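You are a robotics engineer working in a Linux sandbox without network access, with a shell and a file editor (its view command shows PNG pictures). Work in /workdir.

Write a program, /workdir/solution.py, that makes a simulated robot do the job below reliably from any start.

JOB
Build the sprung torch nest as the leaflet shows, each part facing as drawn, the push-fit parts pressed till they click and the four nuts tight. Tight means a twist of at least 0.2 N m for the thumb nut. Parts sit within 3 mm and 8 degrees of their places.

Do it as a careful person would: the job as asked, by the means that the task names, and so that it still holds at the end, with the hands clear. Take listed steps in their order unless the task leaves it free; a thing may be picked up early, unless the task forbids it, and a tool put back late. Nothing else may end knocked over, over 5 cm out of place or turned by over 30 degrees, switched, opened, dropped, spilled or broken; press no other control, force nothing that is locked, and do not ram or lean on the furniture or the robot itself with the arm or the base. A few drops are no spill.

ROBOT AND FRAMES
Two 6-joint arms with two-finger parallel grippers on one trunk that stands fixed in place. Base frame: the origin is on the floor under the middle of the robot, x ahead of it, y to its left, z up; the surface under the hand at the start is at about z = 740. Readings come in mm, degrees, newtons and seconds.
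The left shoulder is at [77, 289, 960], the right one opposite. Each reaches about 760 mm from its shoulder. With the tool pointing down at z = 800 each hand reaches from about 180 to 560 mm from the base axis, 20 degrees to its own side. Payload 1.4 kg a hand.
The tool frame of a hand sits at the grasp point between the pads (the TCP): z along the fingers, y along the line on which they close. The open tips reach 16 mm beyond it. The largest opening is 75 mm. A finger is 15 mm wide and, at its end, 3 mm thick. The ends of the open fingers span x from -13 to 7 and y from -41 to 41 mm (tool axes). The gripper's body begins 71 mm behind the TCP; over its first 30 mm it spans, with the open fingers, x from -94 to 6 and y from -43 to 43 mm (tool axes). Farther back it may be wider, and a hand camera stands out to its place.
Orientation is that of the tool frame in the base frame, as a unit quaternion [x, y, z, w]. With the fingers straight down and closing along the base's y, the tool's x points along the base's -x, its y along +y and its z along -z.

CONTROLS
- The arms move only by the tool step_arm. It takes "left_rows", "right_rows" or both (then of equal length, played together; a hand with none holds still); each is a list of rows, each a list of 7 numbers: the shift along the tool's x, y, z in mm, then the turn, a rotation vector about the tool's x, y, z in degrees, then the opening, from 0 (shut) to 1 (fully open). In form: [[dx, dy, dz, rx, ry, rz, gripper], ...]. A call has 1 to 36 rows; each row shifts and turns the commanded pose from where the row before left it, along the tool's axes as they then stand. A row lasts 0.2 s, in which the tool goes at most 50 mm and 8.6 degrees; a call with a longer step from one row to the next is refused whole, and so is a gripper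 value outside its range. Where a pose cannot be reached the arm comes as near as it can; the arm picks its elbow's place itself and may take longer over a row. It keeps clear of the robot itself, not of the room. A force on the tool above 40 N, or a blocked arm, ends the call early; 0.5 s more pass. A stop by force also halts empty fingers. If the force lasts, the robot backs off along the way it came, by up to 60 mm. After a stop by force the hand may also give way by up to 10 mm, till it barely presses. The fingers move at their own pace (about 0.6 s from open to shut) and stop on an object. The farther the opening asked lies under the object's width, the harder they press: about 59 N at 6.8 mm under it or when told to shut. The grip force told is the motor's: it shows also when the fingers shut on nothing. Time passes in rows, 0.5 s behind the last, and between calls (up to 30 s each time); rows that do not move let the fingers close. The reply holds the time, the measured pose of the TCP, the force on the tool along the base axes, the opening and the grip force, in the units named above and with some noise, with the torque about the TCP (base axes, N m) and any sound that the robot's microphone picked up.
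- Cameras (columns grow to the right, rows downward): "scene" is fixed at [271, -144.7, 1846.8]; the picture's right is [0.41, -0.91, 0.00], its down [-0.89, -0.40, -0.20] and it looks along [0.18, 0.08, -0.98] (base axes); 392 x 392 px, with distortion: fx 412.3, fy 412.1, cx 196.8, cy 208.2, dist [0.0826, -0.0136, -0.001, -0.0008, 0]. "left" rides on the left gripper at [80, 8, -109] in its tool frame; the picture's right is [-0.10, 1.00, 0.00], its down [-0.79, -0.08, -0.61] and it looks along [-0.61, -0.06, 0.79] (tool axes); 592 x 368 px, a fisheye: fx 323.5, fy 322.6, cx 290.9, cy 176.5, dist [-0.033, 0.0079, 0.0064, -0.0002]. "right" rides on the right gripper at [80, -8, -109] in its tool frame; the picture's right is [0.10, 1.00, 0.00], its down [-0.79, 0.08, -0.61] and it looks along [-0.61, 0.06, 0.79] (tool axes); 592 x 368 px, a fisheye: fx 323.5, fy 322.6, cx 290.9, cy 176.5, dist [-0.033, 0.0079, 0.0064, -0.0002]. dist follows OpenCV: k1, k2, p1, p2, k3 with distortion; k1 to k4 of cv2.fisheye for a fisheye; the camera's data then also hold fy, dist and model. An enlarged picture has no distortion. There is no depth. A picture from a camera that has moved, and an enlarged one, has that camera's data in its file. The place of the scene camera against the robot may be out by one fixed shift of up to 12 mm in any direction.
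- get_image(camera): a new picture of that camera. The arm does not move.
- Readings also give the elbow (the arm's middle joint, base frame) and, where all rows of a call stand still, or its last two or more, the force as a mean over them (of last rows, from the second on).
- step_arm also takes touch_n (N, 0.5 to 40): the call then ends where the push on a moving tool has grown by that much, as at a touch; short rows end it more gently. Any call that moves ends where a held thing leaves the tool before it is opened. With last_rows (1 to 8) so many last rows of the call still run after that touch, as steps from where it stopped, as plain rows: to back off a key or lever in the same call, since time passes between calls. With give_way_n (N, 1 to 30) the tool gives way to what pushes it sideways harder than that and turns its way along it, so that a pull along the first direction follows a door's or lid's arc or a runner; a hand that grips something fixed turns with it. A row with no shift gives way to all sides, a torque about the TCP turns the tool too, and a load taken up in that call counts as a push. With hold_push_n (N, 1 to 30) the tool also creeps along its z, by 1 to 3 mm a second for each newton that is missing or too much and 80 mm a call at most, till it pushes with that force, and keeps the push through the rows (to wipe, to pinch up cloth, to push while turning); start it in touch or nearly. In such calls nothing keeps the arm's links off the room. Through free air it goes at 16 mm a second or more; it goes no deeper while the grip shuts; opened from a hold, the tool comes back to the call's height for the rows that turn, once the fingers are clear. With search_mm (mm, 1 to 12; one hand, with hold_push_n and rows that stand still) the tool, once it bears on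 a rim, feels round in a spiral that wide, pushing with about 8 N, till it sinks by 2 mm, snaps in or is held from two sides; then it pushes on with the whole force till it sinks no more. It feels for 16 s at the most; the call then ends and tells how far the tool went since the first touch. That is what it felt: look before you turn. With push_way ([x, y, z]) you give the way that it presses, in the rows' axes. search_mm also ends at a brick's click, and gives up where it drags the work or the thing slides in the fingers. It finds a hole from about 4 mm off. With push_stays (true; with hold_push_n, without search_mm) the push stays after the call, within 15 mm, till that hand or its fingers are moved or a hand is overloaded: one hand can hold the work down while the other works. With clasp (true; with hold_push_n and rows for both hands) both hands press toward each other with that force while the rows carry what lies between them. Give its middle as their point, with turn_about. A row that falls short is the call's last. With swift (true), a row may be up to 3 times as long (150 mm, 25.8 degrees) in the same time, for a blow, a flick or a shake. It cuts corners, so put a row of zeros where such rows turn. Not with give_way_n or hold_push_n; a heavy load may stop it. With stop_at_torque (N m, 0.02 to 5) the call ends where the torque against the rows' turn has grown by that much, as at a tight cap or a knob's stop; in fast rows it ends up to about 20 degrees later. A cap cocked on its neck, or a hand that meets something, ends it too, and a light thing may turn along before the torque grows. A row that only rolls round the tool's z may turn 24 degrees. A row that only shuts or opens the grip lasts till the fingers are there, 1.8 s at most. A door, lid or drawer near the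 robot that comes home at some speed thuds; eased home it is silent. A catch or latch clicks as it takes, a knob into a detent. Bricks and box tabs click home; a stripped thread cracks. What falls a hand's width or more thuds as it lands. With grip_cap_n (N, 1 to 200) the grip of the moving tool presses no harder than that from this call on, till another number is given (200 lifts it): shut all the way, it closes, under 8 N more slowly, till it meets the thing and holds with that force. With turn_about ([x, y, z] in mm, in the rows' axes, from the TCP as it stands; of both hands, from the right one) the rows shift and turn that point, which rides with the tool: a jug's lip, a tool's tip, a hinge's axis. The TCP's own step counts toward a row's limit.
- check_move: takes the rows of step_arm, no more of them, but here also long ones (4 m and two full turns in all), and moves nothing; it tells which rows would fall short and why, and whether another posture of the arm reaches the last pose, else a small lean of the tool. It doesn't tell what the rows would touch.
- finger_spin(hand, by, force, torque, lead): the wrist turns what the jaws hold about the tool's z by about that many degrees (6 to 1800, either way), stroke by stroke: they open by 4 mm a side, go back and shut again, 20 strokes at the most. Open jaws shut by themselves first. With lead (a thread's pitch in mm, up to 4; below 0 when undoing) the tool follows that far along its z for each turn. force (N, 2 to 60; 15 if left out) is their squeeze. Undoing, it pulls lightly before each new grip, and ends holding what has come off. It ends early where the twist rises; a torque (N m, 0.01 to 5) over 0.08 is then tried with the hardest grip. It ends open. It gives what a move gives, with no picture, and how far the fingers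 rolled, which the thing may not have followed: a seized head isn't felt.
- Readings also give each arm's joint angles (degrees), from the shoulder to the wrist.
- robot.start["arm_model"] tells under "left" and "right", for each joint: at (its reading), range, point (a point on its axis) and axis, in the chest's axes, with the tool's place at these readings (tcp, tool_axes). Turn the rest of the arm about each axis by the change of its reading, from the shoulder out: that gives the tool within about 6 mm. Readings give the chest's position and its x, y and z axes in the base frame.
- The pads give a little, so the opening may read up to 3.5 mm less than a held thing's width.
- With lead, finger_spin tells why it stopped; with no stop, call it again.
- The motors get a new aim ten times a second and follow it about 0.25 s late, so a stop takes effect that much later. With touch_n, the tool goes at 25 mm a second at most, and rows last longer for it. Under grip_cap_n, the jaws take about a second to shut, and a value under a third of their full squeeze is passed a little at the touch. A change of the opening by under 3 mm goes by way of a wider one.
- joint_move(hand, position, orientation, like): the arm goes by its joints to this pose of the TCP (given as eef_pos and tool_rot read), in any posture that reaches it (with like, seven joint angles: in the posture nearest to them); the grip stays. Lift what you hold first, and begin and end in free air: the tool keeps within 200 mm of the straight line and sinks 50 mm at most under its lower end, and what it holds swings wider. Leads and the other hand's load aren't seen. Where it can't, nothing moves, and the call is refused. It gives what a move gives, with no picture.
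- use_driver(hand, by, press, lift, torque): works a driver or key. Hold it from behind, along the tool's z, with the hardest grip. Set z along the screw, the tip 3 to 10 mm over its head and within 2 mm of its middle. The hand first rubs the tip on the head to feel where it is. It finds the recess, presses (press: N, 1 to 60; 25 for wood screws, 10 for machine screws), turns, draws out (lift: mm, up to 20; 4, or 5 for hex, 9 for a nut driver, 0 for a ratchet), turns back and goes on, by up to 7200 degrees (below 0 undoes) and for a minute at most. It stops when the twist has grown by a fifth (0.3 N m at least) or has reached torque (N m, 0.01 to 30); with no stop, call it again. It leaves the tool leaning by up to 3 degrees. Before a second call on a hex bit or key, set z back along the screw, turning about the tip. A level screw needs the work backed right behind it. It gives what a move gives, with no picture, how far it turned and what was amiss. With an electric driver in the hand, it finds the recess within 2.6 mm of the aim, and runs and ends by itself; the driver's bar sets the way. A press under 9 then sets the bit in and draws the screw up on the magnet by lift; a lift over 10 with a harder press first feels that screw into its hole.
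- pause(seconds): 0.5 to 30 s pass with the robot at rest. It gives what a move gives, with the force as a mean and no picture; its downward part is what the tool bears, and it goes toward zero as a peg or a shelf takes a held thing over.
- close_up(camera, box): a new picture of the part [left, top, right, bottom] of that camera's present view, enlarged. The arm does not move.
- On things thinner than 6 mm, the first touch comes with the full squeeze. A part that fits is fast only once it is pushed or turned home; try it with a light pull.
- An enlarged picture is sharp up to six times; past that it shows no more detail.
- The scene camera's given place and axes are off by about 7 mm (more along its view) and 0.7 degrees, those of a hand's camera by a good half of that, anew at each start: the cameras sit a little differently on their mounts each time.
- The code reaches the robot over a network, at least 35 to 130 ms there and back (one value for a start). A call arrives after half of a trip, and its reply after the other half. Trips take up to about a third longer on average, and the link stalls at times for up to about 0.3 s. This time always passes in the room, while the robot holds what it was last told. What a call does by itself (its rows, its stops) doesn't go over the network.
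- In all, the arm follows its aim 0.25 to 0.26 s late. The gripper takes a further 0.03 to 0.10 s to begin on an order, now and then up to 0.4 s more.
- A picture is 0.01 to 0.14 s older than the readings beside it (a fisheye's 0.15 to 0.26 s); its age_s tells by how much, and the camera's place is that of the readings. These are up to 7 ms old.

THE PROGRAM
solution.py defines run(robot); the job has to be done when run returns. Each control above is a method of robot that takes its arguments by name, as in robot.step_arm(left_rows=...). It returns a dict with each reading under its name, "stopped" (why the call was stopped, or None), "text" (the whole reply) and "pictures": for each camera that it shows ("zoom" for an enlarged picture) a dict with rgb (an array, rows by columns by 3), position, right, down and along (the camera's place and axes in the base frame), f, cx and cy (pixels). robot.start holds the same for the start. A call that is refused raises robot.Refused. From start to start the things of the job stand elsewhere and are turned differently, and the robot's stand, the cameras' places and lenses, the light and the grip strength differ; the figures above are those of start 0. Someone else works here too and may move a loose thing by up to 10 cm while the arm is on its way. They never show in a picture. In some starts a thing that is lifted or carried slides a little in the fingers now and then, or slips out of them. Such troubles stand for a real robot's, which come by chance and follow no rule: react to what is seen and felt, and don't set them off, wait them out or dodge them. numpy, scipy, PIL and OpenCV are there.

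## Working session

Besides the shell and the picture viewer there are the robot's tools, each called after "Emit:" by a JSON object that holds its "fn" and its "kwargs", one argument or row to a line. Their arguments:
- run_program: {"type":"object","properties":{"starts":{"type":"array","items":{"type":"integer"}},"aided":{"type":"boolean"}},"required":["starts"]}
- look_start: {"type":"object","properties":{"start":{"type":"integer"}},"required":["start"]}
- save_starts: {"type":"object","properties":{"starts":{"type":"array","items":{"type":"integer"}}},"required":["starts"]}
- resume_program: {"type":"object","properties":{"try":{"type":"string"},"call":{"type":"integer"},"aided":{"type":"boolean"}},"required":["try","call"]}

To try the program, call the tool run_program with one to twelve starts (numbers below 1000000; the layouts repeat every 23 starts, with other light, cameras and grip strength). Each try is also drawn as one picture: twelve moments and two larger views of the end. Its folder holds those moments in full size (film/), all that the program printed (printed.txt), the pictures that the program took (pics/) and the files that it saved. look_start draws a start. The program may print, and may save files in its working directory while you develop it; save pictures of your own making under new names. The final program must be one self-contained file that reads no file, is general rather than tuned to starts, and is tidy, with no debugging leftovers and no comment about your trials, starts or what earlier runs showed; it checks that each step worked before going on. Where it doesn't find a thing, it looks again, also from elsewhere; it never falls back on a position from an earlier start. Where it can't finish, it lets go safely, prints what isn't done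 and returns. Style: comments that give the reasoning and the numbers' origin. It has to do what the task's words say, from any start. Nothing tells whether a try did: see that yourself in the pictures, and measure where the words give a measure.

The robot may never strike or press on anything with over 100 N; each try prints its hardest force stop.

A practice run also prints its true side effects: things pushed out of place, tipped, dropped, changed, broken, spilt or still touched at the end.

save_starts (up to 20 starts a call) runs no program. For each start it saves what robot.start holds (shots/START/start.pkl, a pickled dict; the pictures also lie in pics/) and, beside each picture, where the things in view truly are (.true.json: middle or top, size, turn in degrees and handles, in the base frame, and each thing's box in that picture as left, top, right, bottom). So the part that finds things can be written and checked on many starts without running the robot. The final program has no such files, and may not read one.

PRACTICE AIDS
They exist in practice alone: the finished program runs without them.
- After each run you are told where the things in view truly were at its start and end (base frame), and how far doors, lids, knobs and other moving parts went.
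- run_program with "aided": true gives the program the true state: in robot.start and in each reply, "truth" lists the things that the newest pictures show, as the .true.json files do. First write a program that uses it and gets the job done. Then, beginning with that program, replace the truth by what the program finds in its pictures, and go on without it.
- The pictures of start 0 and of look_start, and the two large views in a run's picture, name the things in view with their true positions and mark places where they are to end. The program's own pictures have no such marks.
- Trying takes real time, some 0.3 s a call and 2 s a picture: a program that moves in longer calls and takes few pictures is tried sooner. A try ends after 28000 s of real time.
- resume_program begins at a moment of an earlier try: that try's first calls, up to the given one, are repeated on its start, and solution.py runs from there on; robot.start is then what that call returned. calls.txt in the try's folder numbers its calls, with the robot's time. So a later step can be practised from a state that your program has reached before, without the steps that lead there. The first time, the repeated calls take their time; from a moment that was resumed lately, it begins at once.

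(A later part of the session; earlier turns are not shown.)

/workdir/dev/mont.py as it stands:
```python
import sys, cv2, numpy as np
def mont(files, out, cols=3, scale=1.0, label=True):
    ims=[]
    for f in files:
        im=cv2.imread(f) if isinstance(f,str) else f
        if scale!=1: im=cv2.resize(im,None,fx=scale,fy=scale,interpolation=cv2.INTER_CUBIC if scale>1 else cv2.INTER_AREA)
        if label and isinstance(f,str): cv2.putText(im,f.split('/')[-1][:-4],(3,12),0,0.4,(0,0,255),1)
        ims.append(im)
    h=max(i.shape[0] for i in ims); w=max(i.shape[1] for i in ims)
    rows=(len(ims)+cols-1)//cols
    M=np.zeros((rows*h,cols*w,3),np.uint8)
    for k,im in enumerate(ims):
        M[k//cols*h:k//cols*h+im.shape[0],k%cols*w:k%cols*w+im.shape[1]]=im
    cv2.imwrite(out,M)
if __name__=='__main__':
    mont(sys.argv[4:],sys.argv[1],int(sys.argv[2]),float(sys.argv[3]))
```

View /workdir/v/a.png

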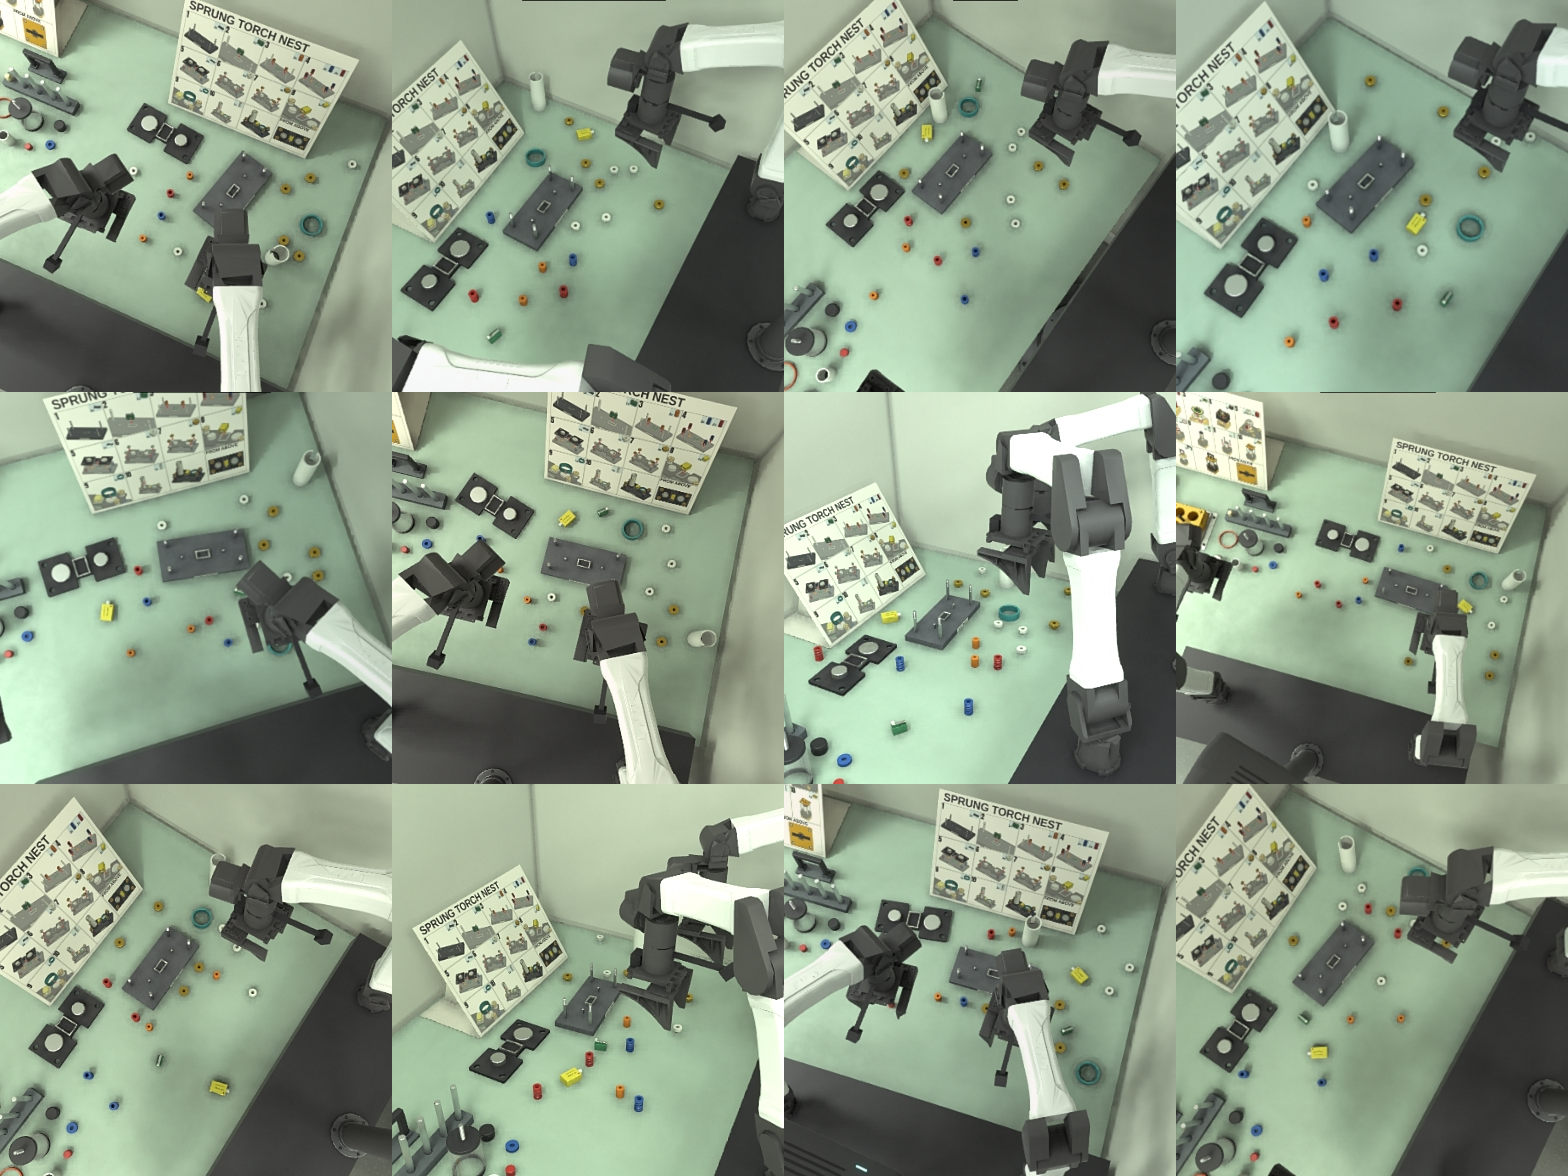

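```bash
cd /workdir; cat > dev/s2.py <<'E'
import json
sizes={}
for s in range(12):
    T={}
    for c in ('scene','left','right'):
        for t in json.load(open(f'shots/{s}/pics/000_{c}.true.json'))['things']:
            T[(t['name'],tuple(t['centre']))]=t
            sizes.setdefault(t['name'],set()).add((tuple(t['size']),t['tilt'],tuple(t['foot_top_z']),tuple(sorted(set(t)-{'name','centre','size','yaw','tilt','foot_top_z','box'}))))
    out={}
    for (n,c),t in T.items(): out.setdefault(n,[]).append('%d,%d'%(c[0],c[1])+('@%d'%t['yaw'] if n in('nest base','nest plate','limit switch') or n not in ('die spring','guide bush','stop buffer','thumb nut') else ''))
    print(s,len(T),'; '.join(f'{k}: '+' '.join(v) for k,v in out.items()))
for k,v in sizes.items(): print(k,v)
E
python3 dev/s2.py
```

```text
0 16 nest base: 568,-118@-15; die spring: 494,36 428,33 441,253 423,174; nest plate: 652,125@83; guide bush: 513,157 323,-301 358,-47 769,-387; limit switch: 364,-171@149; stop buffer: 352,53 562,9; thumb nut: 476,-345 689,-297 498,-293
1 16 nest base: 544,-113@-91; die spring: 379,61 646,-22 551,169 402,-20; nest plate: 659,138@-91; guide bush: 391,-169 447,-108 401,-347 447,-319; limit switch: 457,220@74; stop buffer: 448,123 455,31; thumb nut: 652,-421 291,-274 459,-259
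2 16 nest base: 600,-55@-90; die spring: 476,158 414,82 602,123 362,192; nest plate: 718,162@-91; guide bush: 379,-41 526,-268 516,-214 429,-88; limit switch: 714,-316@-64; stop buffer: 543,318 561,180; thumb nut: 428,-212 702,28 484,36
3 16 nest base: 573,-147@-94; die spring: 441,141 518,76 359,38 459,-20; nest plate: 656,145@94; guide bush: 383,-89 667,-75 335,-464 393,-408; limit switch: 285,-31@89; stop buffer: 489,221 622,2; thumb nut: 535,-407 373,-325 728,-379
4 16 nest base: 564,-64@-97; die spring: 570,102 335,-61 400,-32 488,102; nest plate: 622,236@93; guide bush: 358,-135 674,-207 667,13 450,-250; limit switch: 448,-126@58; stop buffer: 378,173 393,16; thumb nut: 432,-325 546,-220 623,-269
5 16 nest base: 532,-78@-90; die spring: 338,-10 533,212 403,-183 293,9; nest plate: 639,202@71; guide bush: 423,-12 588,-315 499,-271 682,-279; limit switch: 690,-97@-53; stop buffer: 401,49 465,144; thumb nut: 465,-346 371,-331 317,-242
6 16 nest base: 561,-76@-87; die spring: 745,186 348,189 359,29 555,133; nest plate: 658,166@-90; guide bush: 363,-124 600,-366 333,-46 429,-121; limit switch: 444,297@51; stop buffer: 409,46 441,-19; thumb nut: 626,-264 302,-184 327,-365
7 16 nest base: 526,-160@-92; die spring: 419,56 449,-2 465,142 660,-90; nest plate: 640,91@-93; guide bush: 421,-278 580,-456 486,-436 686,-184; limit switch: 372,-282@172; stop buffer: 520,-5 415,191; thumb nut: 396,-466 302,-208 632,-255
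8 16 nest base: 550,-105@-90; die spring: 642,14 435,256 523,47 533,234; nest plate: 660,165@92; guide bush: 304,-184 409,-271 457,-360 473,-296; limit switch: 405,104@111; stop buffer: 479,48 411,-170; thumb nut: 662,-249 460,-84 464,-163
9 16 nest base: 609,-117@-86; die spring: 514,78 451,-9 567,219 361,152; nest plate: 700,120@-90; guide bush: 741,-441 374,-124 634,-266 445,-317; limit switch: 514,19@15; stop buffer: 494,-89 411,137; thumb nut: 726,-202 582,-298 513,-442
10 16 nest base: 539,-57@-89; die spring: 649,-15 443,-3 383,177 426,238; nest plate: 629,202@-82; guide bush: 587,-359 667,-396 407,-114 755,-298; limit switch: 449,-280@128; stop buffer: 674,-68 435,65; thumb nut: 418,-202 511,-245 444,-65
11 16 nest base: 551,-52@-97; die spring: 444,-208 590,309 549,-228 412,228; nest plate: 668,224@-93; guide bush: 416,-71 614,-200 420,-255 596,-273; limit switch: 538,118@171; stop buffer: 433,58 322,-10; thumb nut: 319,-251 368,-267 677,-49
nest base {((220.0, 104.0, 78.0), 0, (740.0, 818.0), ())}
die spring {((19.0, 19.0, 30.0), 0, (740.0, 770.0), ())}
nest plate {((200.0, 96.0, 21.0), 0, (740.0, 761.0), ())}
guide bush {((22.0, 22.0, 16.0), 0, (740.0, 755.0), ())}
limit switch {((28.0, 14.0, 29.0), 0, (740.0, 769.0), ())}
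stop buffer {((18.0, 18.0, 25.0), 0, (740.0, 765.0), ())}
thumb nut {((26.0, 26.0, 15.0), 0, (740.0, 755.0), ())}
```

```bash
cd /workdir; cat > solution.py <<'E'
import pickle, time, os
import numpy as np
from scipy.spatial.transform import Rotation as Ro
def run(robot):
    print(os.getcwd(), os.cpu_count())
    def show(tag,r,t0):
        print(tag,'%.2fs'%(time.time()-t0),r.get('time'),r.get('right_eef_pos'),r.get('right_tool_rot'),r.get('right_wrist_force'),r.get('right_joint angles'),r['stopped'],list(r['pictures']))
    for rows in ([[0,0,0,0,0,0,1]],[[0,0,0,0,0,0,1]],[[-20,0,0,0,0,0,1]]*3,[[0,0,0,0,0,0,1]],[[0,0,0,0,0,0,1]]*5,[[20,0,0,0,0,0,1]]*3,[[0,0,0,0,0,0,1]],[[0,1,0,0,0,0,1]],[[0,1,0,0,0,0,1]],[[0,1,0,0,0,0,1]],[[0,1,0,0,0,0,1]],[[0,-1,0,0,0,0,1]],[[0,-1,0,0,0,0,1]],[[0,-1,0,0,0,0,1]],[[0,-1,0,0,0,0,1]],[[0,0,1,0,0,0,1]],[[0,0,1,0,0,0,1]],[[0,0,1,0,0,0,1]],[[0,0,1,0,0,0,1]],[[0,0,-1,0,0,0,1]],[[0,0,-1,0,0,0,1]],[[0,0,-1,0,0,0,1]],[[0,0,-1,0,0,0,1]],[[0,0,0,0,0,0,1]]*36):
        t0=time.time(); r=robot.step_arm(right_rows=rows); show(str(rows[0])+str(len(rows)),r,t0)
    print(r['text'])
    t0=time.time(); r=robot.get_image(camera='right'); show('img',r,t0); print(r['text'], r.keys())
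    t0=time.time(); r=robot.close_up(camera='right',box=[250,130,350,230]); show('zoom',r,t0); print({k:(v.shape if k=='rgb' else v) for k,v in r['pictures']['zoom'].items()})
    t0=time.time(); r=robot.close_up(camera='right',box=[200,100,400,200]); show('zoom',r,t0); print({k:(v.shape if k=='rgb' else v) for k,v in r['pictures']['zoom'].items()})
    t0=time.time(); r=robot.check_move(right_rows=[[-300,0,200,0,0,0,1]]); show('chk',r,t0); print(r['text'])
E
```

```text
(no output)
```

Emit:
{"fn": "run_program", "kwargs": {
  "starts": [1]
}}

```text
start 1: the program ran to its end; ended at 27 s after 28 calls; force stops 0; side effects: none; picture: runs/003_start1/film.png
truly, at the start (base frame, mm): nest base middle [544.0, -113.0, 779.0], turned -91.0 degrees; die spring middle [379.0, 61.0, 755.0], turned -97.0 degrees; die spring middle [646.0, -22.0, 755.0], turned -93.0 degrees; die spring middle [551.0, 169.0, 755.0], turned -172.0 degrees; die spring middle [402.0, -20.0, 755.0], turned 103.0 degrees; nest plate middle [659.0, 138.0, 751.0], turned -91.0 degrees; guide bush middle [391.0, -169.0, 748.0], turned 155.0 degrees; guide bush middle [447.0, -108.0, 748.0], turned -63.0 degrees; guide bush middle [401.0, -347.0, 748.0], turned 88.0 degrees; guide bush middle [447.0, -319.0, 748.0], turned -106.0 degrees; limit switch middle [457.0, 220.0, 755.0], turned 74.0 degrees; stop buffer middle [448.0, 123.0, 753.0], turned 162.0 degrees; stop buffer middle [455.0, 31.0, 753.0], turned 102.0 degrees; thumb nut middle [652.0, -421.0, 747.0], turned 158.0 degrees; thumb nut middle [291.0, -274.0, 747.0], turned -134.0 degrees; thumb nut middle [459.0, -259.0, 747.0], turned 179.0 degrees
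truly, at the end (base frame, mm): nest base middle [544.0, -113.0, 779.0], turned -91.0 degrees; die spring middle [379.0, 61.0, 755.0], turned -97.0 degrees; die spring middle [646.0, -22.0, 755.0], turned -93.0 degrees; die spring middle [551.0, 169.0, 755.0], turned -172.0 degrees; die spring middle [402.0, -20.0, 755.0], turned 103.0 degrees; nest plate middle [659.0, 138.0, 751.0], turned -91.0 degrees; guide bush middle [391.0, -169.0, 748.0], turned 155.0 degrees; guide bush middle [447.0, -108.0, 748.0], turned -63.0 degrees; guide bush middle [401.0, -347.0, 748.0], turned 88.0 degrees; guide bush middle [447.0, -319.0, 748.0], turned -106.0 degrees; limit switch middle [457.0, 220.0, 755.0], turned 74.0 degrees; stop buffer middle [448.0, 123.0, 753.0], turned 162.0 degrees; stop buffer middle [455.0, 31.0, 753.0], turned 102.0 degrees; thumb nut middle [652.0, -421.0, 747.0], turned 158.0 degrees; thumb nut middle [291.0, -274.0, 747.0], turned -134.0 degrees; thumb nut middle [459.0, -259.0, 747.0], turned 179.0 degrees
.1, 1.8] [9.6, 4.5, 0.0, 102.2, 73.5, 89.6, 9.6] None []
[0, 0, -1, 0, 0, 0, 1]1 0.57s 17.4 [303.6, -250.1, 970.2] [0.0, 1.0, 0.003, -0.003] [1.6, 0.9, 0.9] [9.6, 4.5, 0.0, 102.2, 73.5, 89.6, 9.6] None []
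[0, 0, -1, 0, 0, 0, 1]1 0.42s 18.2 [303.6, -250.4, 970.3] [0.0, 1.0, 0.003, -0.003] [2.7, 1.5, 0.4] [9.6, 4.5, 0.0, 102.2, 73.6, 89.6, 9.6] None []
[0, 0, -1, 0, 0, 0, 1]1 0.44s 18.9 [303.5, -250.5, 970.3] [0.001, 1.0, 0.003, -0.003] [0.8, 0.7, -1.7] [9.5, 4.5, 0.0, 102.2, 73.6, 89.6, 9.6] None []
[0, 0, 0, 0, 0, 0, 1]36 3.96s 26.7 [303.5, -250.5, 970.4] [0.001, 1.0, 0.003, -0.003] [0.5, 0.2, -0.6] [9.5, 4.5, 0.0, 102.2, 73.6, 89.6, 9.6] None []
time: 26.7
left_eef_pos: [299.5, 397.4, 970.2]
left_tool_rot: [-0.002, 1.0, 0.005, -0.006]
left_wrist_force: [0.2, 0.0, 0.1]
left_mean force: [0.14, -0.01, 0.08]
left_moment: [-0.02, 0.0, -0.01]
left_gripper_width: 75.2
left_finger_force: 0.1
left_joint angles: [-18.6, 6.4, 0.0, 100.1, 73.9, 90.8, -18.4]
left_elbow: [106.7, 314.1, 1223.1]
right_eef_pos: [303.5, -250.5, 970.4]
right_tool_rot: [0.001, 1.0, 0.003, -0.003]
right_wrist_force: [0.5, 0.2, -0.6]
right_mean force: [1.3, 0.66, -0.11]
right_moment: [0.01, 0.0, 0.01]
right_gripper_width: 74.8
right_finger_force: 0.0
right_joint angles: [9.5, 4.5, 0.0, 102.2, 73.6, 89.6, 9.6]
right_elbow: [98.5, -293.7, 1219.3]
right joints allow a turn about the tool's z of: [110.0, -130.0]
chest position: [0.1, 0.1, 959.9]
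chest axes: [[1.0, 0.0, 0.0], [0.0, 1.0, 0.0], [0.0, 0.0, 1.0]]
img 1.19s None None None None None None ['right']
taken dict_keys(['stopped', 'text', 'taken', 'pictures'])
zoom 1.20s None None None None None None ['zoom']
{'position': array([ 222.8, -259.1, 1079.7]), 'right': array([-0.0961,  0.9953,  0.0052]), 'down': array([0.7913, 0.0732, 0.6069]), 'along': array([ 0.6038,  0.0625, -0.7947]), 'f': 1868.9, 'cx': 241.5, 'cy': 274.5, 'age_s': 0.189, 'rgb': (592, 592, 3)}
zoom 1.12s None None None None None None ['zoom']
{'position': array([ 222.8, -259.1, 1079.7]), 'right': array([-0.0961,  0.9953,  0.0052]), 'down': array([0.7913, 0.0732, 0.6069]), 'along': array([ 0.6038,  0.0625, -0.7947]), 'f': 902.6, 'cx': 266.8, 'cy': 375.5, 'age_s': 0.159, 'rgb': (592, 592, 3)}
chk 0.16s None None None None None None []
right hand would fall short: row 1 (row 1: joint 4 at its end (1 is at the shoulder); short by 73.0 mm and 0.0 degrees; no clear posture reaches the last pose from here; it does with the tool turned by [21.0, -21.0, 0.0] degrees about the base axes)
```

```bash
cd /workdir; head -26 runs/003_start1/printed.txt
```

```text
/workdir/runs/003_start1 2
[0, 0, 0, 0, 0, 0, 1]1 0.59s 0.8 [303.1, -251.4, 972.7] [0.0, 1.0, 0.004, 0.001] [0.4, -0.2, -0.3] [9.4, 4.0, 0.0, 102.0, 73.8, 89.6, 9.4] None []
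[0, 0, 0, 0, 0, 0, 1]1 0.41s 1.5 [303.1, -251.4, 972.7] [0.0, 1.0, 0.004, 0.001] [0.6, -1.4, 0.0] [9.4, 4.0, 0.0, 102.0, 73.8, 89.6, 9.4] None []
[-20, 0, 0, 0, 0, 0, 1]3 0.61s 2.7 [360.0, -249.8, 972.9] [0.0, 1.0, 0.004, 0.003] [-4.3, 0.9, -1.4] [8.1, 16.3, 0.0, 87.5, 75.9, 89.6, 8.1] None []
[0, 0, 0, 0, 0, 0, 1]1 0.43s 3.4 [360.3, -250.2, 972.8] [0.0, 1.0, 0.004, 0.003] [-4.3, 0.1, -1.3] [8.0, 16.3, 0.0, 87.5, 75.9, 89.6, 8.0] None []
[0, 0, 0, 0, 0, 0, 1]5 0.76s 5.0 [360.4, -250.3, 972.8] [0.0, 1.0, 0.004, 0.003] [-4.8, 0.5, -2.7] [8.0, 16.3, 0.0, 87.5, 75.9, 89.6, 8.0] None []
[20, 0, 0, 0, 0, 0, 1]3 0.77s 6.1 [304.4, -252.6, 972.8] [-0.001, 1.0, 0.004, -0.003] [3.9, -1.1, 2.1] [9.1, 4.5, 0.0, 101.6, 74.1, 89.6, 9.0] None []
[0, 0, 0, 0, 0, 0, 1]1 0.74s 6.9 [304.2, -252.6, 972.7] [-0.001, 1.0, 0.004, -0.003] [3.3, -0.1, 1.7] [9.1, 4.5, 0.0, 101.6, 74.1, 89.6, 9.0] None []
[0, 1, 0, 0, 0, 0, 1]1 0.48s 7.6 [304.0, -251.7, 972.6] [-0.001, 1.0, 0.004, -0.003] [2.9, -0.9, 1.6] [9.3, 4.5, 0.0, 101.6, 74.1, 89.6, 9.2] None []
[0, 1, 0, 0, 0, 0, 1]1 0.43s 8.4 [303.7, -250.8, 972.7] [-0.001, 1.0, 0.004, -0.003] [3.0, -0.4, 1.2] [9.5, 4.5, 0.0, 101.6, 74.1, 89.6, 9.4] None []
[0, 1, 0, 0, 0, 0, 1]1 0.39s 9.1 [303.7, -250.2, 972.6] [-0.001, 1.0, 0.004, -0.003] [2.1, -1.6, 1.0] [9.6, 4.5, 0.0, 101.6, 74.1, 89.6, 9.5] None []
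[0, 1, 0, 0, 0, 0, 1]1 0.41s 9.9 [303.5, -248.7, 972.6] [-0.001, 1.0, 0.004, -0.003] [1.1, -1.0, 0.8] [9.9, 4.5, 0.0, 101.6, 74.1, 89.6, 9.8] None []
[0, -1, 0, 0, 0, 0, 1]1 0.44s 10.7 [303.4, -248.7, 972.6] [-0.001, 1.0, 0.004, -0.003] [1.3, -1.7, 0.8] [9.9, 4.5, 0.0, 101.6, 74.1, 89.6, 9.8] None []
[0, -1, 0, 0, 0, 0, 1]1 0.38s 11.4 [303.5, -249.0, 972.6] [0.0, 1.0, 0.004, -0.003] [2.2, -0.5, 0.1] [9.8, 4.5, 0.0, 101.6, 74.1, 89.6, 9.8] None []
[0, -1, 0, 0, 0, 0, 1]1 0.66s 12.2 [303.5, -249.7, 972.6] [0.001, 1.0, 0.004, -0.003] [1.5, 1.1, 1.1] [9.7, 4.5, 0.0, 101.6, 74.1, 89.6, 9.8] None []
[0, -1, 0, 0, 0, 0, 1]1 0.54s 12.9 [303.5, -250.2, 972.5] [0.001, 1.0, 0.004, -0.003] [2.4, 1.3, 1.2] [9.6, 4.5, 0.0, 101.7, 74.1, 89.6, 9.7] None []
[0, 0, 1, 0, 0, 0, 1]1 0.40s 13.7 [303.3, -250.4, 971.5] [0.001, 1.0, 0.003, -0.003] [3.0, 1.2, 1.5] [9.6, 4.5, 0.0, 101.9, 73.9, 89.6, 9.6] None []
[0, 0, 1, 0, 0, 0, 1]1 0.46s 14.4 [303.2, -250.5, 970.6] [0.0, 1.0, 0.003, -0.004] [2.8, 1.4, 2.3] [9.6, 4.5, 0.0, 102.1, 73.7, 89.6, 9.6] None []
[0, 0, 1, 0, 0, 0, 1]1 0.47s 15.2 [303.7, -250.3, 970.2] [0.0, 1.0, 0.003, -0.003] [2.5, 2.4, 2.6] [9.6, 4.5, 0.0, 102.2, 73.5, 89.6, 9.6] None []
[0, 0, 1, 0, 0, 0, 1]1 0.41s 15.9 [303.7, -250.3, 970.2] [0.0, 1.0, 0.003, -0.003] [2.7, 1.0, 0.9] [9.6, 4.5, 0.0, 102.2, 73.5, 89.6, 9.6] None []
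[0, 0, -1, 0, 0, 0, 1]1 0.37s 16.7 [303.7, -250.3, 970.2] [0.0, 1.0, 0.003, -0.003] [2.4, 1.1, 1.8] [9.6, 4.5, 0.0, 102.2, 73.5, 89.6, 9.6] None []
[0, 0, -1, 0, 0, 0, 1]1 0.57s 17.4 [303.6, -250.1, 970.2] [0.0, 1.0, 0.003, -0.003] [1.6, 0.9, 0.9] [9.6, 4.5, 0.0, 102.2, 73.5, 89.6, 9.6] None []
[0, 0, -1, 0, 0, 0, 1]1 0.42s 18.2 [303.6, -250.4, 970.3] [0.0, 1.0, 0.003, -0.003] [2.7, 1.5, 0.4] [9.6, 4.5, 0.0, 102.2, 73.6, 89.6, 9.6] None []
[0, 0, -1, 0, 0, 0, 1]1 0.44s 18.9 [303.5, -250.5, 970.3] [0.001, 1.0, 0.003, -0.003] [0.8, 0.7, -1.7] [9.5, 4.5, 0.0, 102.2, 73.6, 89.6, 9.6] None []
[0, 0, 0, 0, 0, 0, 1]36 3.96s 26.7 [303.5, -250.5, 970.4] [0.001, 1.0, 0.003, -0.003] [0.5, 0.2, -0.6] [9.5, 4.5, 0.0, 102.2, 73.6, 89.6, 9.6] None []
time: 26.7
```

```bash
cd /workdir; cat > dev/lib0.py <<'E'
import pickle, time, os
import numpy as np
from scipy.spatial.transform import Rotation as Ro
def Rv(v): return Ro.from_rotvec(v).as_matrix()
def logR(R): return Ro.from_matrix(R).as_rotvec()
def Rz(a): return Rv([0,0,np.radians(a)])
def Ry(a): return Rv([0,np.radians(a),0])
def Rx(a): return Rv([np.radians(a),0,0])
DOWN=np.diag([-1.,1,-1])
def att(head,tilt=0): return Rz(head)@Ry(-tilt)@DOWN
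J=[0,1,3,4,5,6]
class Kin:
    def __init__(s,start,hand):
        m=start['arm_model'][hand]
        c=np.array(start['chest position'])
        s.at=np.radians(np.array(m['at'])[J]); s.rng=np.radians(np.array(m['range'])[J])
        s.pt=np.array(m['point'])[J]+c; s.ax=np.array(m['axis'])[J]; s.ax/=np.linalg.norm(s.ax,axis=1)[:,None]
        s.p0=np.array(m['tcp'])+c; s.R0=Ro.from_matrix(np.array(m['tool_axes']).T).as_matrix()
    def fk(s,q,jac=False):
        R=np.eye(3); t=np.zeros(3); A=[];P=[]
        for i in range(6):
            A.append(R@s.ax[i]); P.append(R@s.pt[i]+t)
            Ri=Rv(s.ax[i]*(q[i]-s.at[i]))
            t=t+R@(s.pt[i]-Ri@s.pt[i]); R=R@Ri
        p=R@s.p0+t; Rt=R@s.R0
        if not jac: return p,Rt
        A=np.array(A);P=np.array(P)
        return p,Rt,np.vstack([np.cross(A,p-P).T,A.T]),P
    def ik(s,p,R,q0,it=40):
        q=q0.copy()
        for _ in range(it):
            pp,RR,Jc,_=s.fk(q,True)
            e=np.r_[p-pp,200*logR(R@RR.T)]; Jc[3:]*=200
            if np.linalg.norm(e)<1e-3: break
            d=np.linalg.solve(Jc.T@Jc+np.eye(6)*4,Jc.T@e)
            d*=min(1,0.3/np.abs(d).max())
            q=np.clip(q+d,s.rng[:,0],s.rng[:,1])
        return q,np.linalg.norm(e)
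class Bot:
    def __init__(s,robot):
        s.r=robot; s.last=dict(robot.start); s.log=[]; s.pics=[]
        s.cmd={h:s.pose(h) for h in('left','right')}
        s.g={h:min(1,s.last[h+'_gripper_width']/74.5) for h in('left','right')}
        s.t0=time.time()
    def pose(s,h): return np.array(s.last[h+'_eef_pos']),Ro.from_quat(s.last[h+'_tool_rot']).as_matrix()
    def q(s,h): return np.radians(np.array(s.last[h+'_joint angles'])[J])
    def take(s,r,tag=''):
        s.last.update({k:v for k,v in r.items() if k!='pictures'})
        s.log.append((tag,{k:v for k,v in r.items() if k!='pictures'},dict(s.cmd)))
        if r['stopped']: print('STOP',tag,r['stopped'])
        return r
    def rows(s,h,p,R,g=None,v=40,w=8):
        p0,R0=s.cmd[h]; p=np.array(p,float); rv=logR(R0.T@R)
        n=int(max(1,np.ceil(np.linalg.norm(p-p0)/v),np.ceil(np.degrees(np.linalg.norm(rv))/w)))
        if g is not None: s.g[h]=g
        out=[]
        for i in range(n):
            Ri=R0@Rv(rv*i/n)
            out.append([*(Ri.T@(p-p0)/n),*np.degrees(rv/n),s.g[h]])
        s.cmd[h]=(p,R)
        return [[float(x) for x in r] for r in out]
    def go(s,h,p,R=None,g=None,v=40,w=8,wait=0,**kw):
        if R is None: R=s.cmd[h][1]
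        rows=s.rows(h,p,R,g,v,w)+[[0,0,0,0,0,0,float(s.g[h])]]*wait
        for i in range(0,len(rows),36):
            r=s.take(s.r.step_arm(**{h+'_rows':rows[i:i+36]},**kw),'go')
            if r['stopped']:
                s.cmd[h]=s.pose(h); break
        return r
    def snap(s,cam,box=None,tag=''):
        r=s.r.get_image(camera=cam) if box is None else s.r.close_up(camera=cam,box=[int(b) for b in box])
        p=list(r['pictures'].values())[0]
        s.pics.append(dict(p,cam=cam,box=box,tag=tag,read={k:v for k,v in s.last.items() if k not in('pictures','text','arm_model')},truth=r.get('truth')))
        return p
    def show(s,h,tag=''):
        l=s.last; print(tag,'t',l['time'],'p',l[h+'_eef_pos'],'cmd',np.round(s.cmd[h][0],1),'F',l[h+'_wrist_force'],'M',l[h+'_moment'],'w',l[h+'_gripper_width'],l[h+'_finger_force'],'q',l[h+'_joint angles'])
    def extra(s,r):
        return [l for l in r['text'].split('\n') if not l.startswith(('left_','right_','chest','time','right joints','left joints'))]
    def save(s):
        pickle.dump(dict(log=s.log,pics=s.pics,start=s.r.start),open('data.pkl','wb'))
        print('real %.0f s'%(time.time()-s.t0))
E
cat > solution.py <<'E'
import sys; sys.path.insert(0,'/workdir/dev')
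from lib0 import *
def run(robot):
    b=Bot(robot); h='right'
    # leaflet
    b.go(h,[520,-130,900],att(0,35),wait=2); b.show(h)
    b.snap(h,tag='leaf')
    b.snap('scene')
    b.go(h,[450,-120,870],att(0,0),wait=2); b.show(h)
    b.snap(h,tag='base'); b.snap(h,[146,30,446,330]); b.snap('scene')
    b.go(h,[450,-120,870],att(0,0),g=0,wait=4); b.show(h)
    b.snap(h,tag='base shut'); b.snap(h,[236,120,356,240])
    b.go(h,[450,-300,850],att(0,0),g=1,wait=2); b.show(h)
    b.snap(h); b.snap('scene')
    b.go(h,[520,-300,850],att(0,15),g=1,wait=2); b.show(h)
    b.snap(h); b.snap('scene')
    b.save()
E
```

```text
(no output)
```

Emit:
{"fn": "run_program", "kwargs": {
  "starts": [1],
  "aided": true
}}

```text
start 1: the program ran to its end; ended at 10 s after 16 calls; force stops 0; side effects: none; picture: runs/004_start1/film.png
truly, at the start (base frame, mm): nest base middle [544.0, -113.0, 779.0], turned -91.0 degrees; die spring middle [379.0, 61.0, 755.0], turned -97.0 degrees; die spring middle [646.0, -22.0, 755.0], turned -93.0 degrees; die spring middle [551.0, 169.0, 755.0], turned -172.0 degrees; die spring middle [402.0, -20.0, 755.0], turned 103.0 degrees; nest plate middle [659.0, 138.0, 751.0], turned -91.0 degrees; guide bush middle [391.0, -169.0, 748.0], turned 155.0 degrees; guide bush middle [447.0, -108.0, 748.0], turned -63.0 degrees; guide bush middle [401.0, -347.0, 748.0], turned 88.0 degrees; guide bush middle [447.0, -319.0, 748.0], turned -106.0 degrees; limit switch middle [457.0, 220.0, 755.0], turned 74.0 degrees; stop buffer middle [448.0, 123.0, 753.0], turned 162.0 degrees; stop buffer middle [455.0, 31.0, 753.0], turned 102.0 degrees; thumb nut middle [652.0, -421.0, 747.0], turned 158.0 degrees; thumb nut middle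 [291.0, -274.0, 747.0], turned -134.0 degrees; thumb nut middle [459.0, -259.0, 747.0], turned 179.0 degrees
truly, at the end (base frame, mm): nest base middle [544.0, -113.0, 779.0], turned -91.0 degrees; die spring middle [379.0, 61.0, 755.0], turned -97.0 degrees; die spring middle [646.0, -22.0, 755.0], turned -93.0 degrees; die spring middle [551.0, 169.0, 755.0], turned -172.0 degrees; die spring middle [402.0, -20.0, 755.0], turned 103.0 degrees; nest plate middle [659.0, 138.0, 751.0], turned -91.0 degrees; guide bush middle [391.0, -169.0, 748.0], turned 155.0 degrees; guide bush middle [447.0, -108.0, 748.0], turned -63.0 degrees; guide bush middle [401.0, -347.0, 748.0], turned 88.0 degrees; guide bush middle [447.0, -319.0, 748.0], turned -106.0 degrees; limit switch middle [457.0, 220.0, 755.0], turned 74.0 degrees; stop buffer middle [448.0, 123.0, 753.0], turned 162.0 degrees; stop buffer middle [455.0, 31.0, 753.0], turned 102.0 degrees; thumb nut middle [652.0, -421.0, 747.0], turned 158.0 degrees; thumb nut middle [291.0, -274.0, 747.0], turned -134.0 degrees; thumb nut middle [459.0, -259.0, 747.0], turned 179.0 degrees
 t 2.4 p [514.8, -133.9, 900.3] cmd [ 520. -130.  900.] F [-3.7, -2.8, 0.1] M [-0.02, 0.08, 0.07] w 74.8 0.0 q [22.7, 29.2, 0.0, 89.5, 29.4, 102.7, 19.2]
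 t 4.4 p [449.1, -121.2, 872.6] cmd [ 450. -120.  870.] F [-6.8, -4.0, -1.0] M [-0.02, -0.04, 0.04] w 74.8 0.0 q [22.5, 48.2, 0.0, 60.8, 70.9, 90.3, 22.5]
 t 6.6 p [449.1, -120.7, 872.3] cmd [ 450. -120.  870.] F [-6.1, -2.6, -0.9] M [0.05, -0.03, 0.01] w 0.0 39.0 q [22.6, 48.4, 0.0, 60.5, 71.1, 90.2, 22.6]
 t 8.6 p [449.8, -300.3, 846.9] cmd [ 450. -300.  850.] F [3.4, 0.4, 0.5] M [-0.08, 0.03, -0.01] w 75.0 0.0 q [0.1, 41.4, 0.0, 78.8, 60.4, 90.4, 0.2]
 t 10.1 p [516.6, -299.7, 852.3] cmd [ 520. -300.  850.] F [-5.3, 0.4, -0.7] M [0.0, 0.05, 0.0] w 75.0 0.0 q [0.1, 41.5, 0.0, 76.3, 47.9, 90.3, 0.2]
real 16 s
```

```bash
cd /workdir; ls runs/004_start1/pics/*.png; python3 dev/mont.py v/a.png 3 0.9 runs/004_start1/pics/00[1-9]*.png runs/004_start1/pics/01*.png
```

```text
runs/004_start1/pics/000_left.png
runs/004_start1/pics/000_right.png
runs/004_start1/pics/000_scene.png
runs/004_start1/pics/002_right.png
runs/004_start1/pics/003_scene.png
runs/004_start1/pics/005_right.png
runs/004_start1/pics/006_zoom.png
runs/004_start1/pics/007_scene.png
runs/004_start1/pics/009_right.png
runs/004_start1/pics/010_zoom.png
runs/004_start1/pics/012_right.png
runs/004_start1/pics/013_scene.png
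runs/004_start1/pics/015_right.png
runs/004_start1/pics/016_scene.png
```

View /workdir/v/a.png

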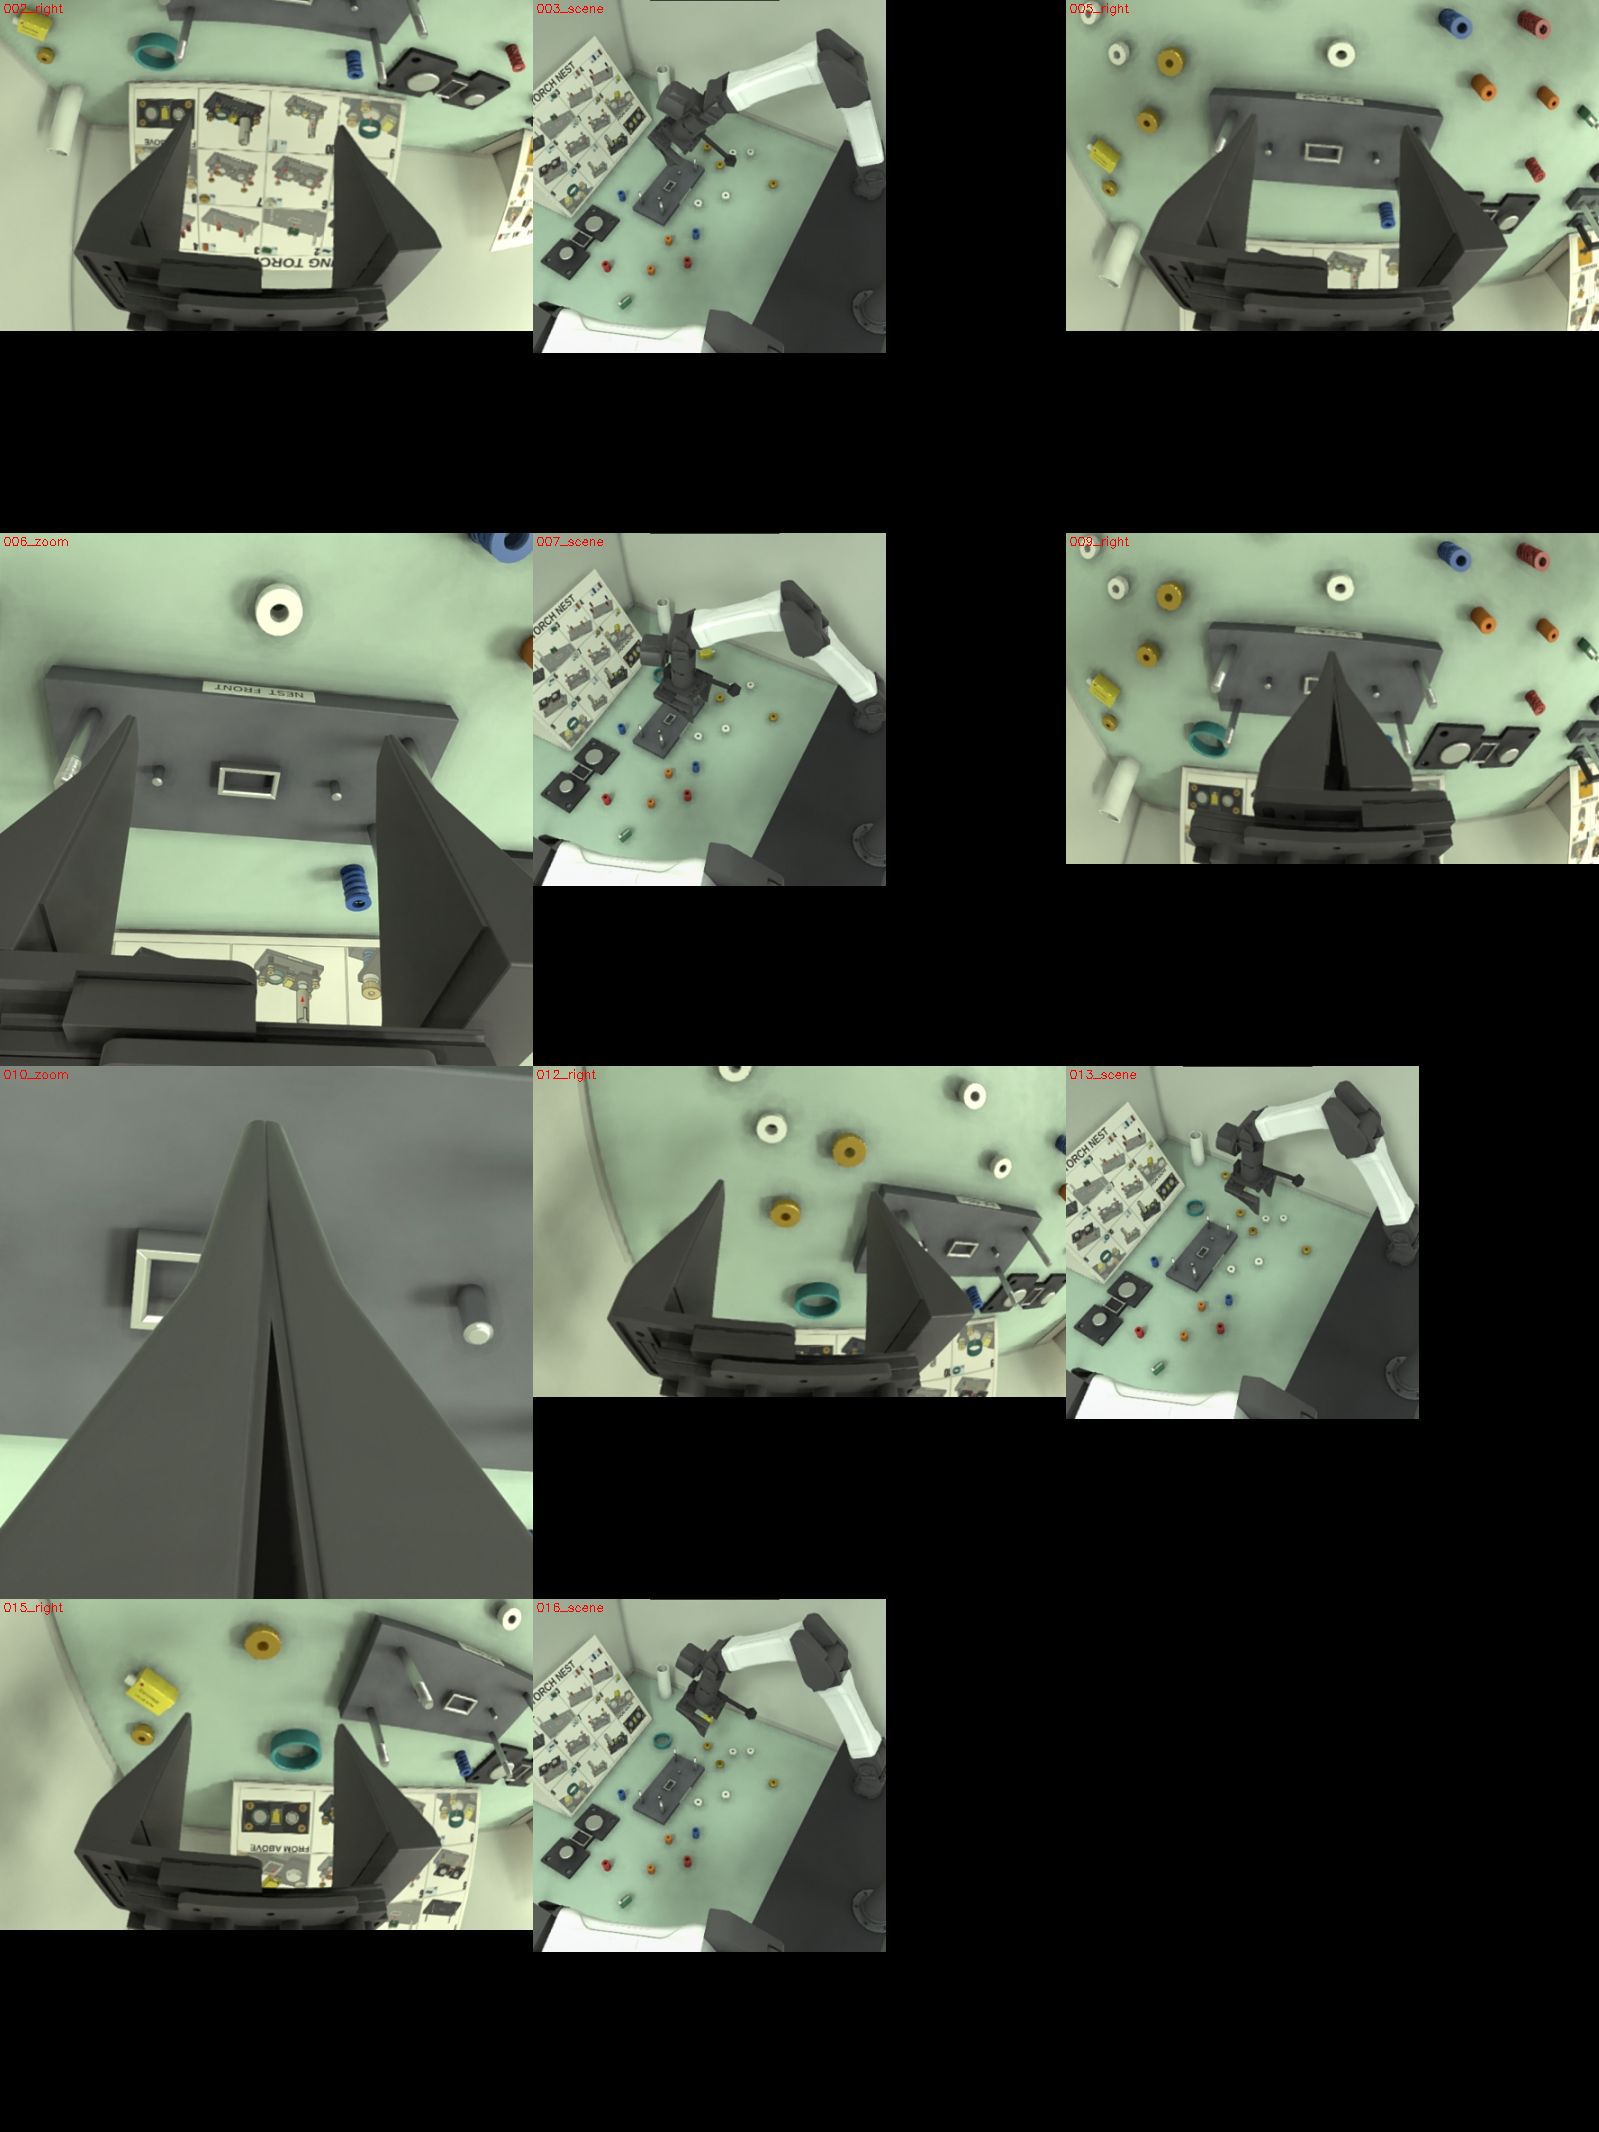

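```bash
cd /workdir; cat >> dev/lib0.py <<'E'
def camR(p): return np.array([p['right'],p['down'],p['along']]).T
def proj(p,X,R=None,c=None):
    R=camR(p) if R is None else R; c=p['position'] if c is None else c
    Y=(np.asarray(X,float)-c)@R
    if p.get('model')=='fisheye':
        r=np.hypot(Y[...,0],Y[...,1]); th=np.arctan2(r,Y[...,2]); k=p['dist']
        s=th*(1+k[0]*th**2+k[1]*th**4+k[2]*th**6+k[3]*th**8)/np.maximum(r,1e-9)
        x,y=Y[...,0]*s,Y[...,1]*s
    else:
        x,y=Y[...,0]/Y[...,2],Y[...,1]/Y[...,2]
        if 'dist' in p:
            k1,k2,p1,p2,k3=p['dist']; r2=x*x+y*y; s=1+k1*r2+k2*r2**2+k3*r2**3
            x,y=x*s+2*p1*x*y+p2*(r2+2*x*x),y*s+p1*(r2+2*y*y)+2*p2*x*y
    return np.stack([p['f']*x+p['cx'],p.get('fy',p['f'])*y+p['cy']],-1)
E
cat > solution.py <<'E'
import sys; sys.path.insert(0,'/workdir/dev')
from lib0 import *
def run(robot):
    b=Bot(robot); h='right'
    T={t['name']:t for t in robot.start['truth']}
    c=np.array(T['nest base']['centre'])
    p=robot.start['pictures']['scene']
    u=proj(p,[c[0]+255,c[1]-10,850]); w=190*p['f']/np.linalg.norm(p['position']-[800,-100,850])
    box=np.clip([u[0]-w,u[1]-w,u[0]+w,u[1]+w],0,391)
    b.snap('scene',box)
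    t=time.time()
    b.go(h,b.cmd[h][0],wait=30)
    print(t,time.time())
    b.save()
E
```

```text
(no output)
```

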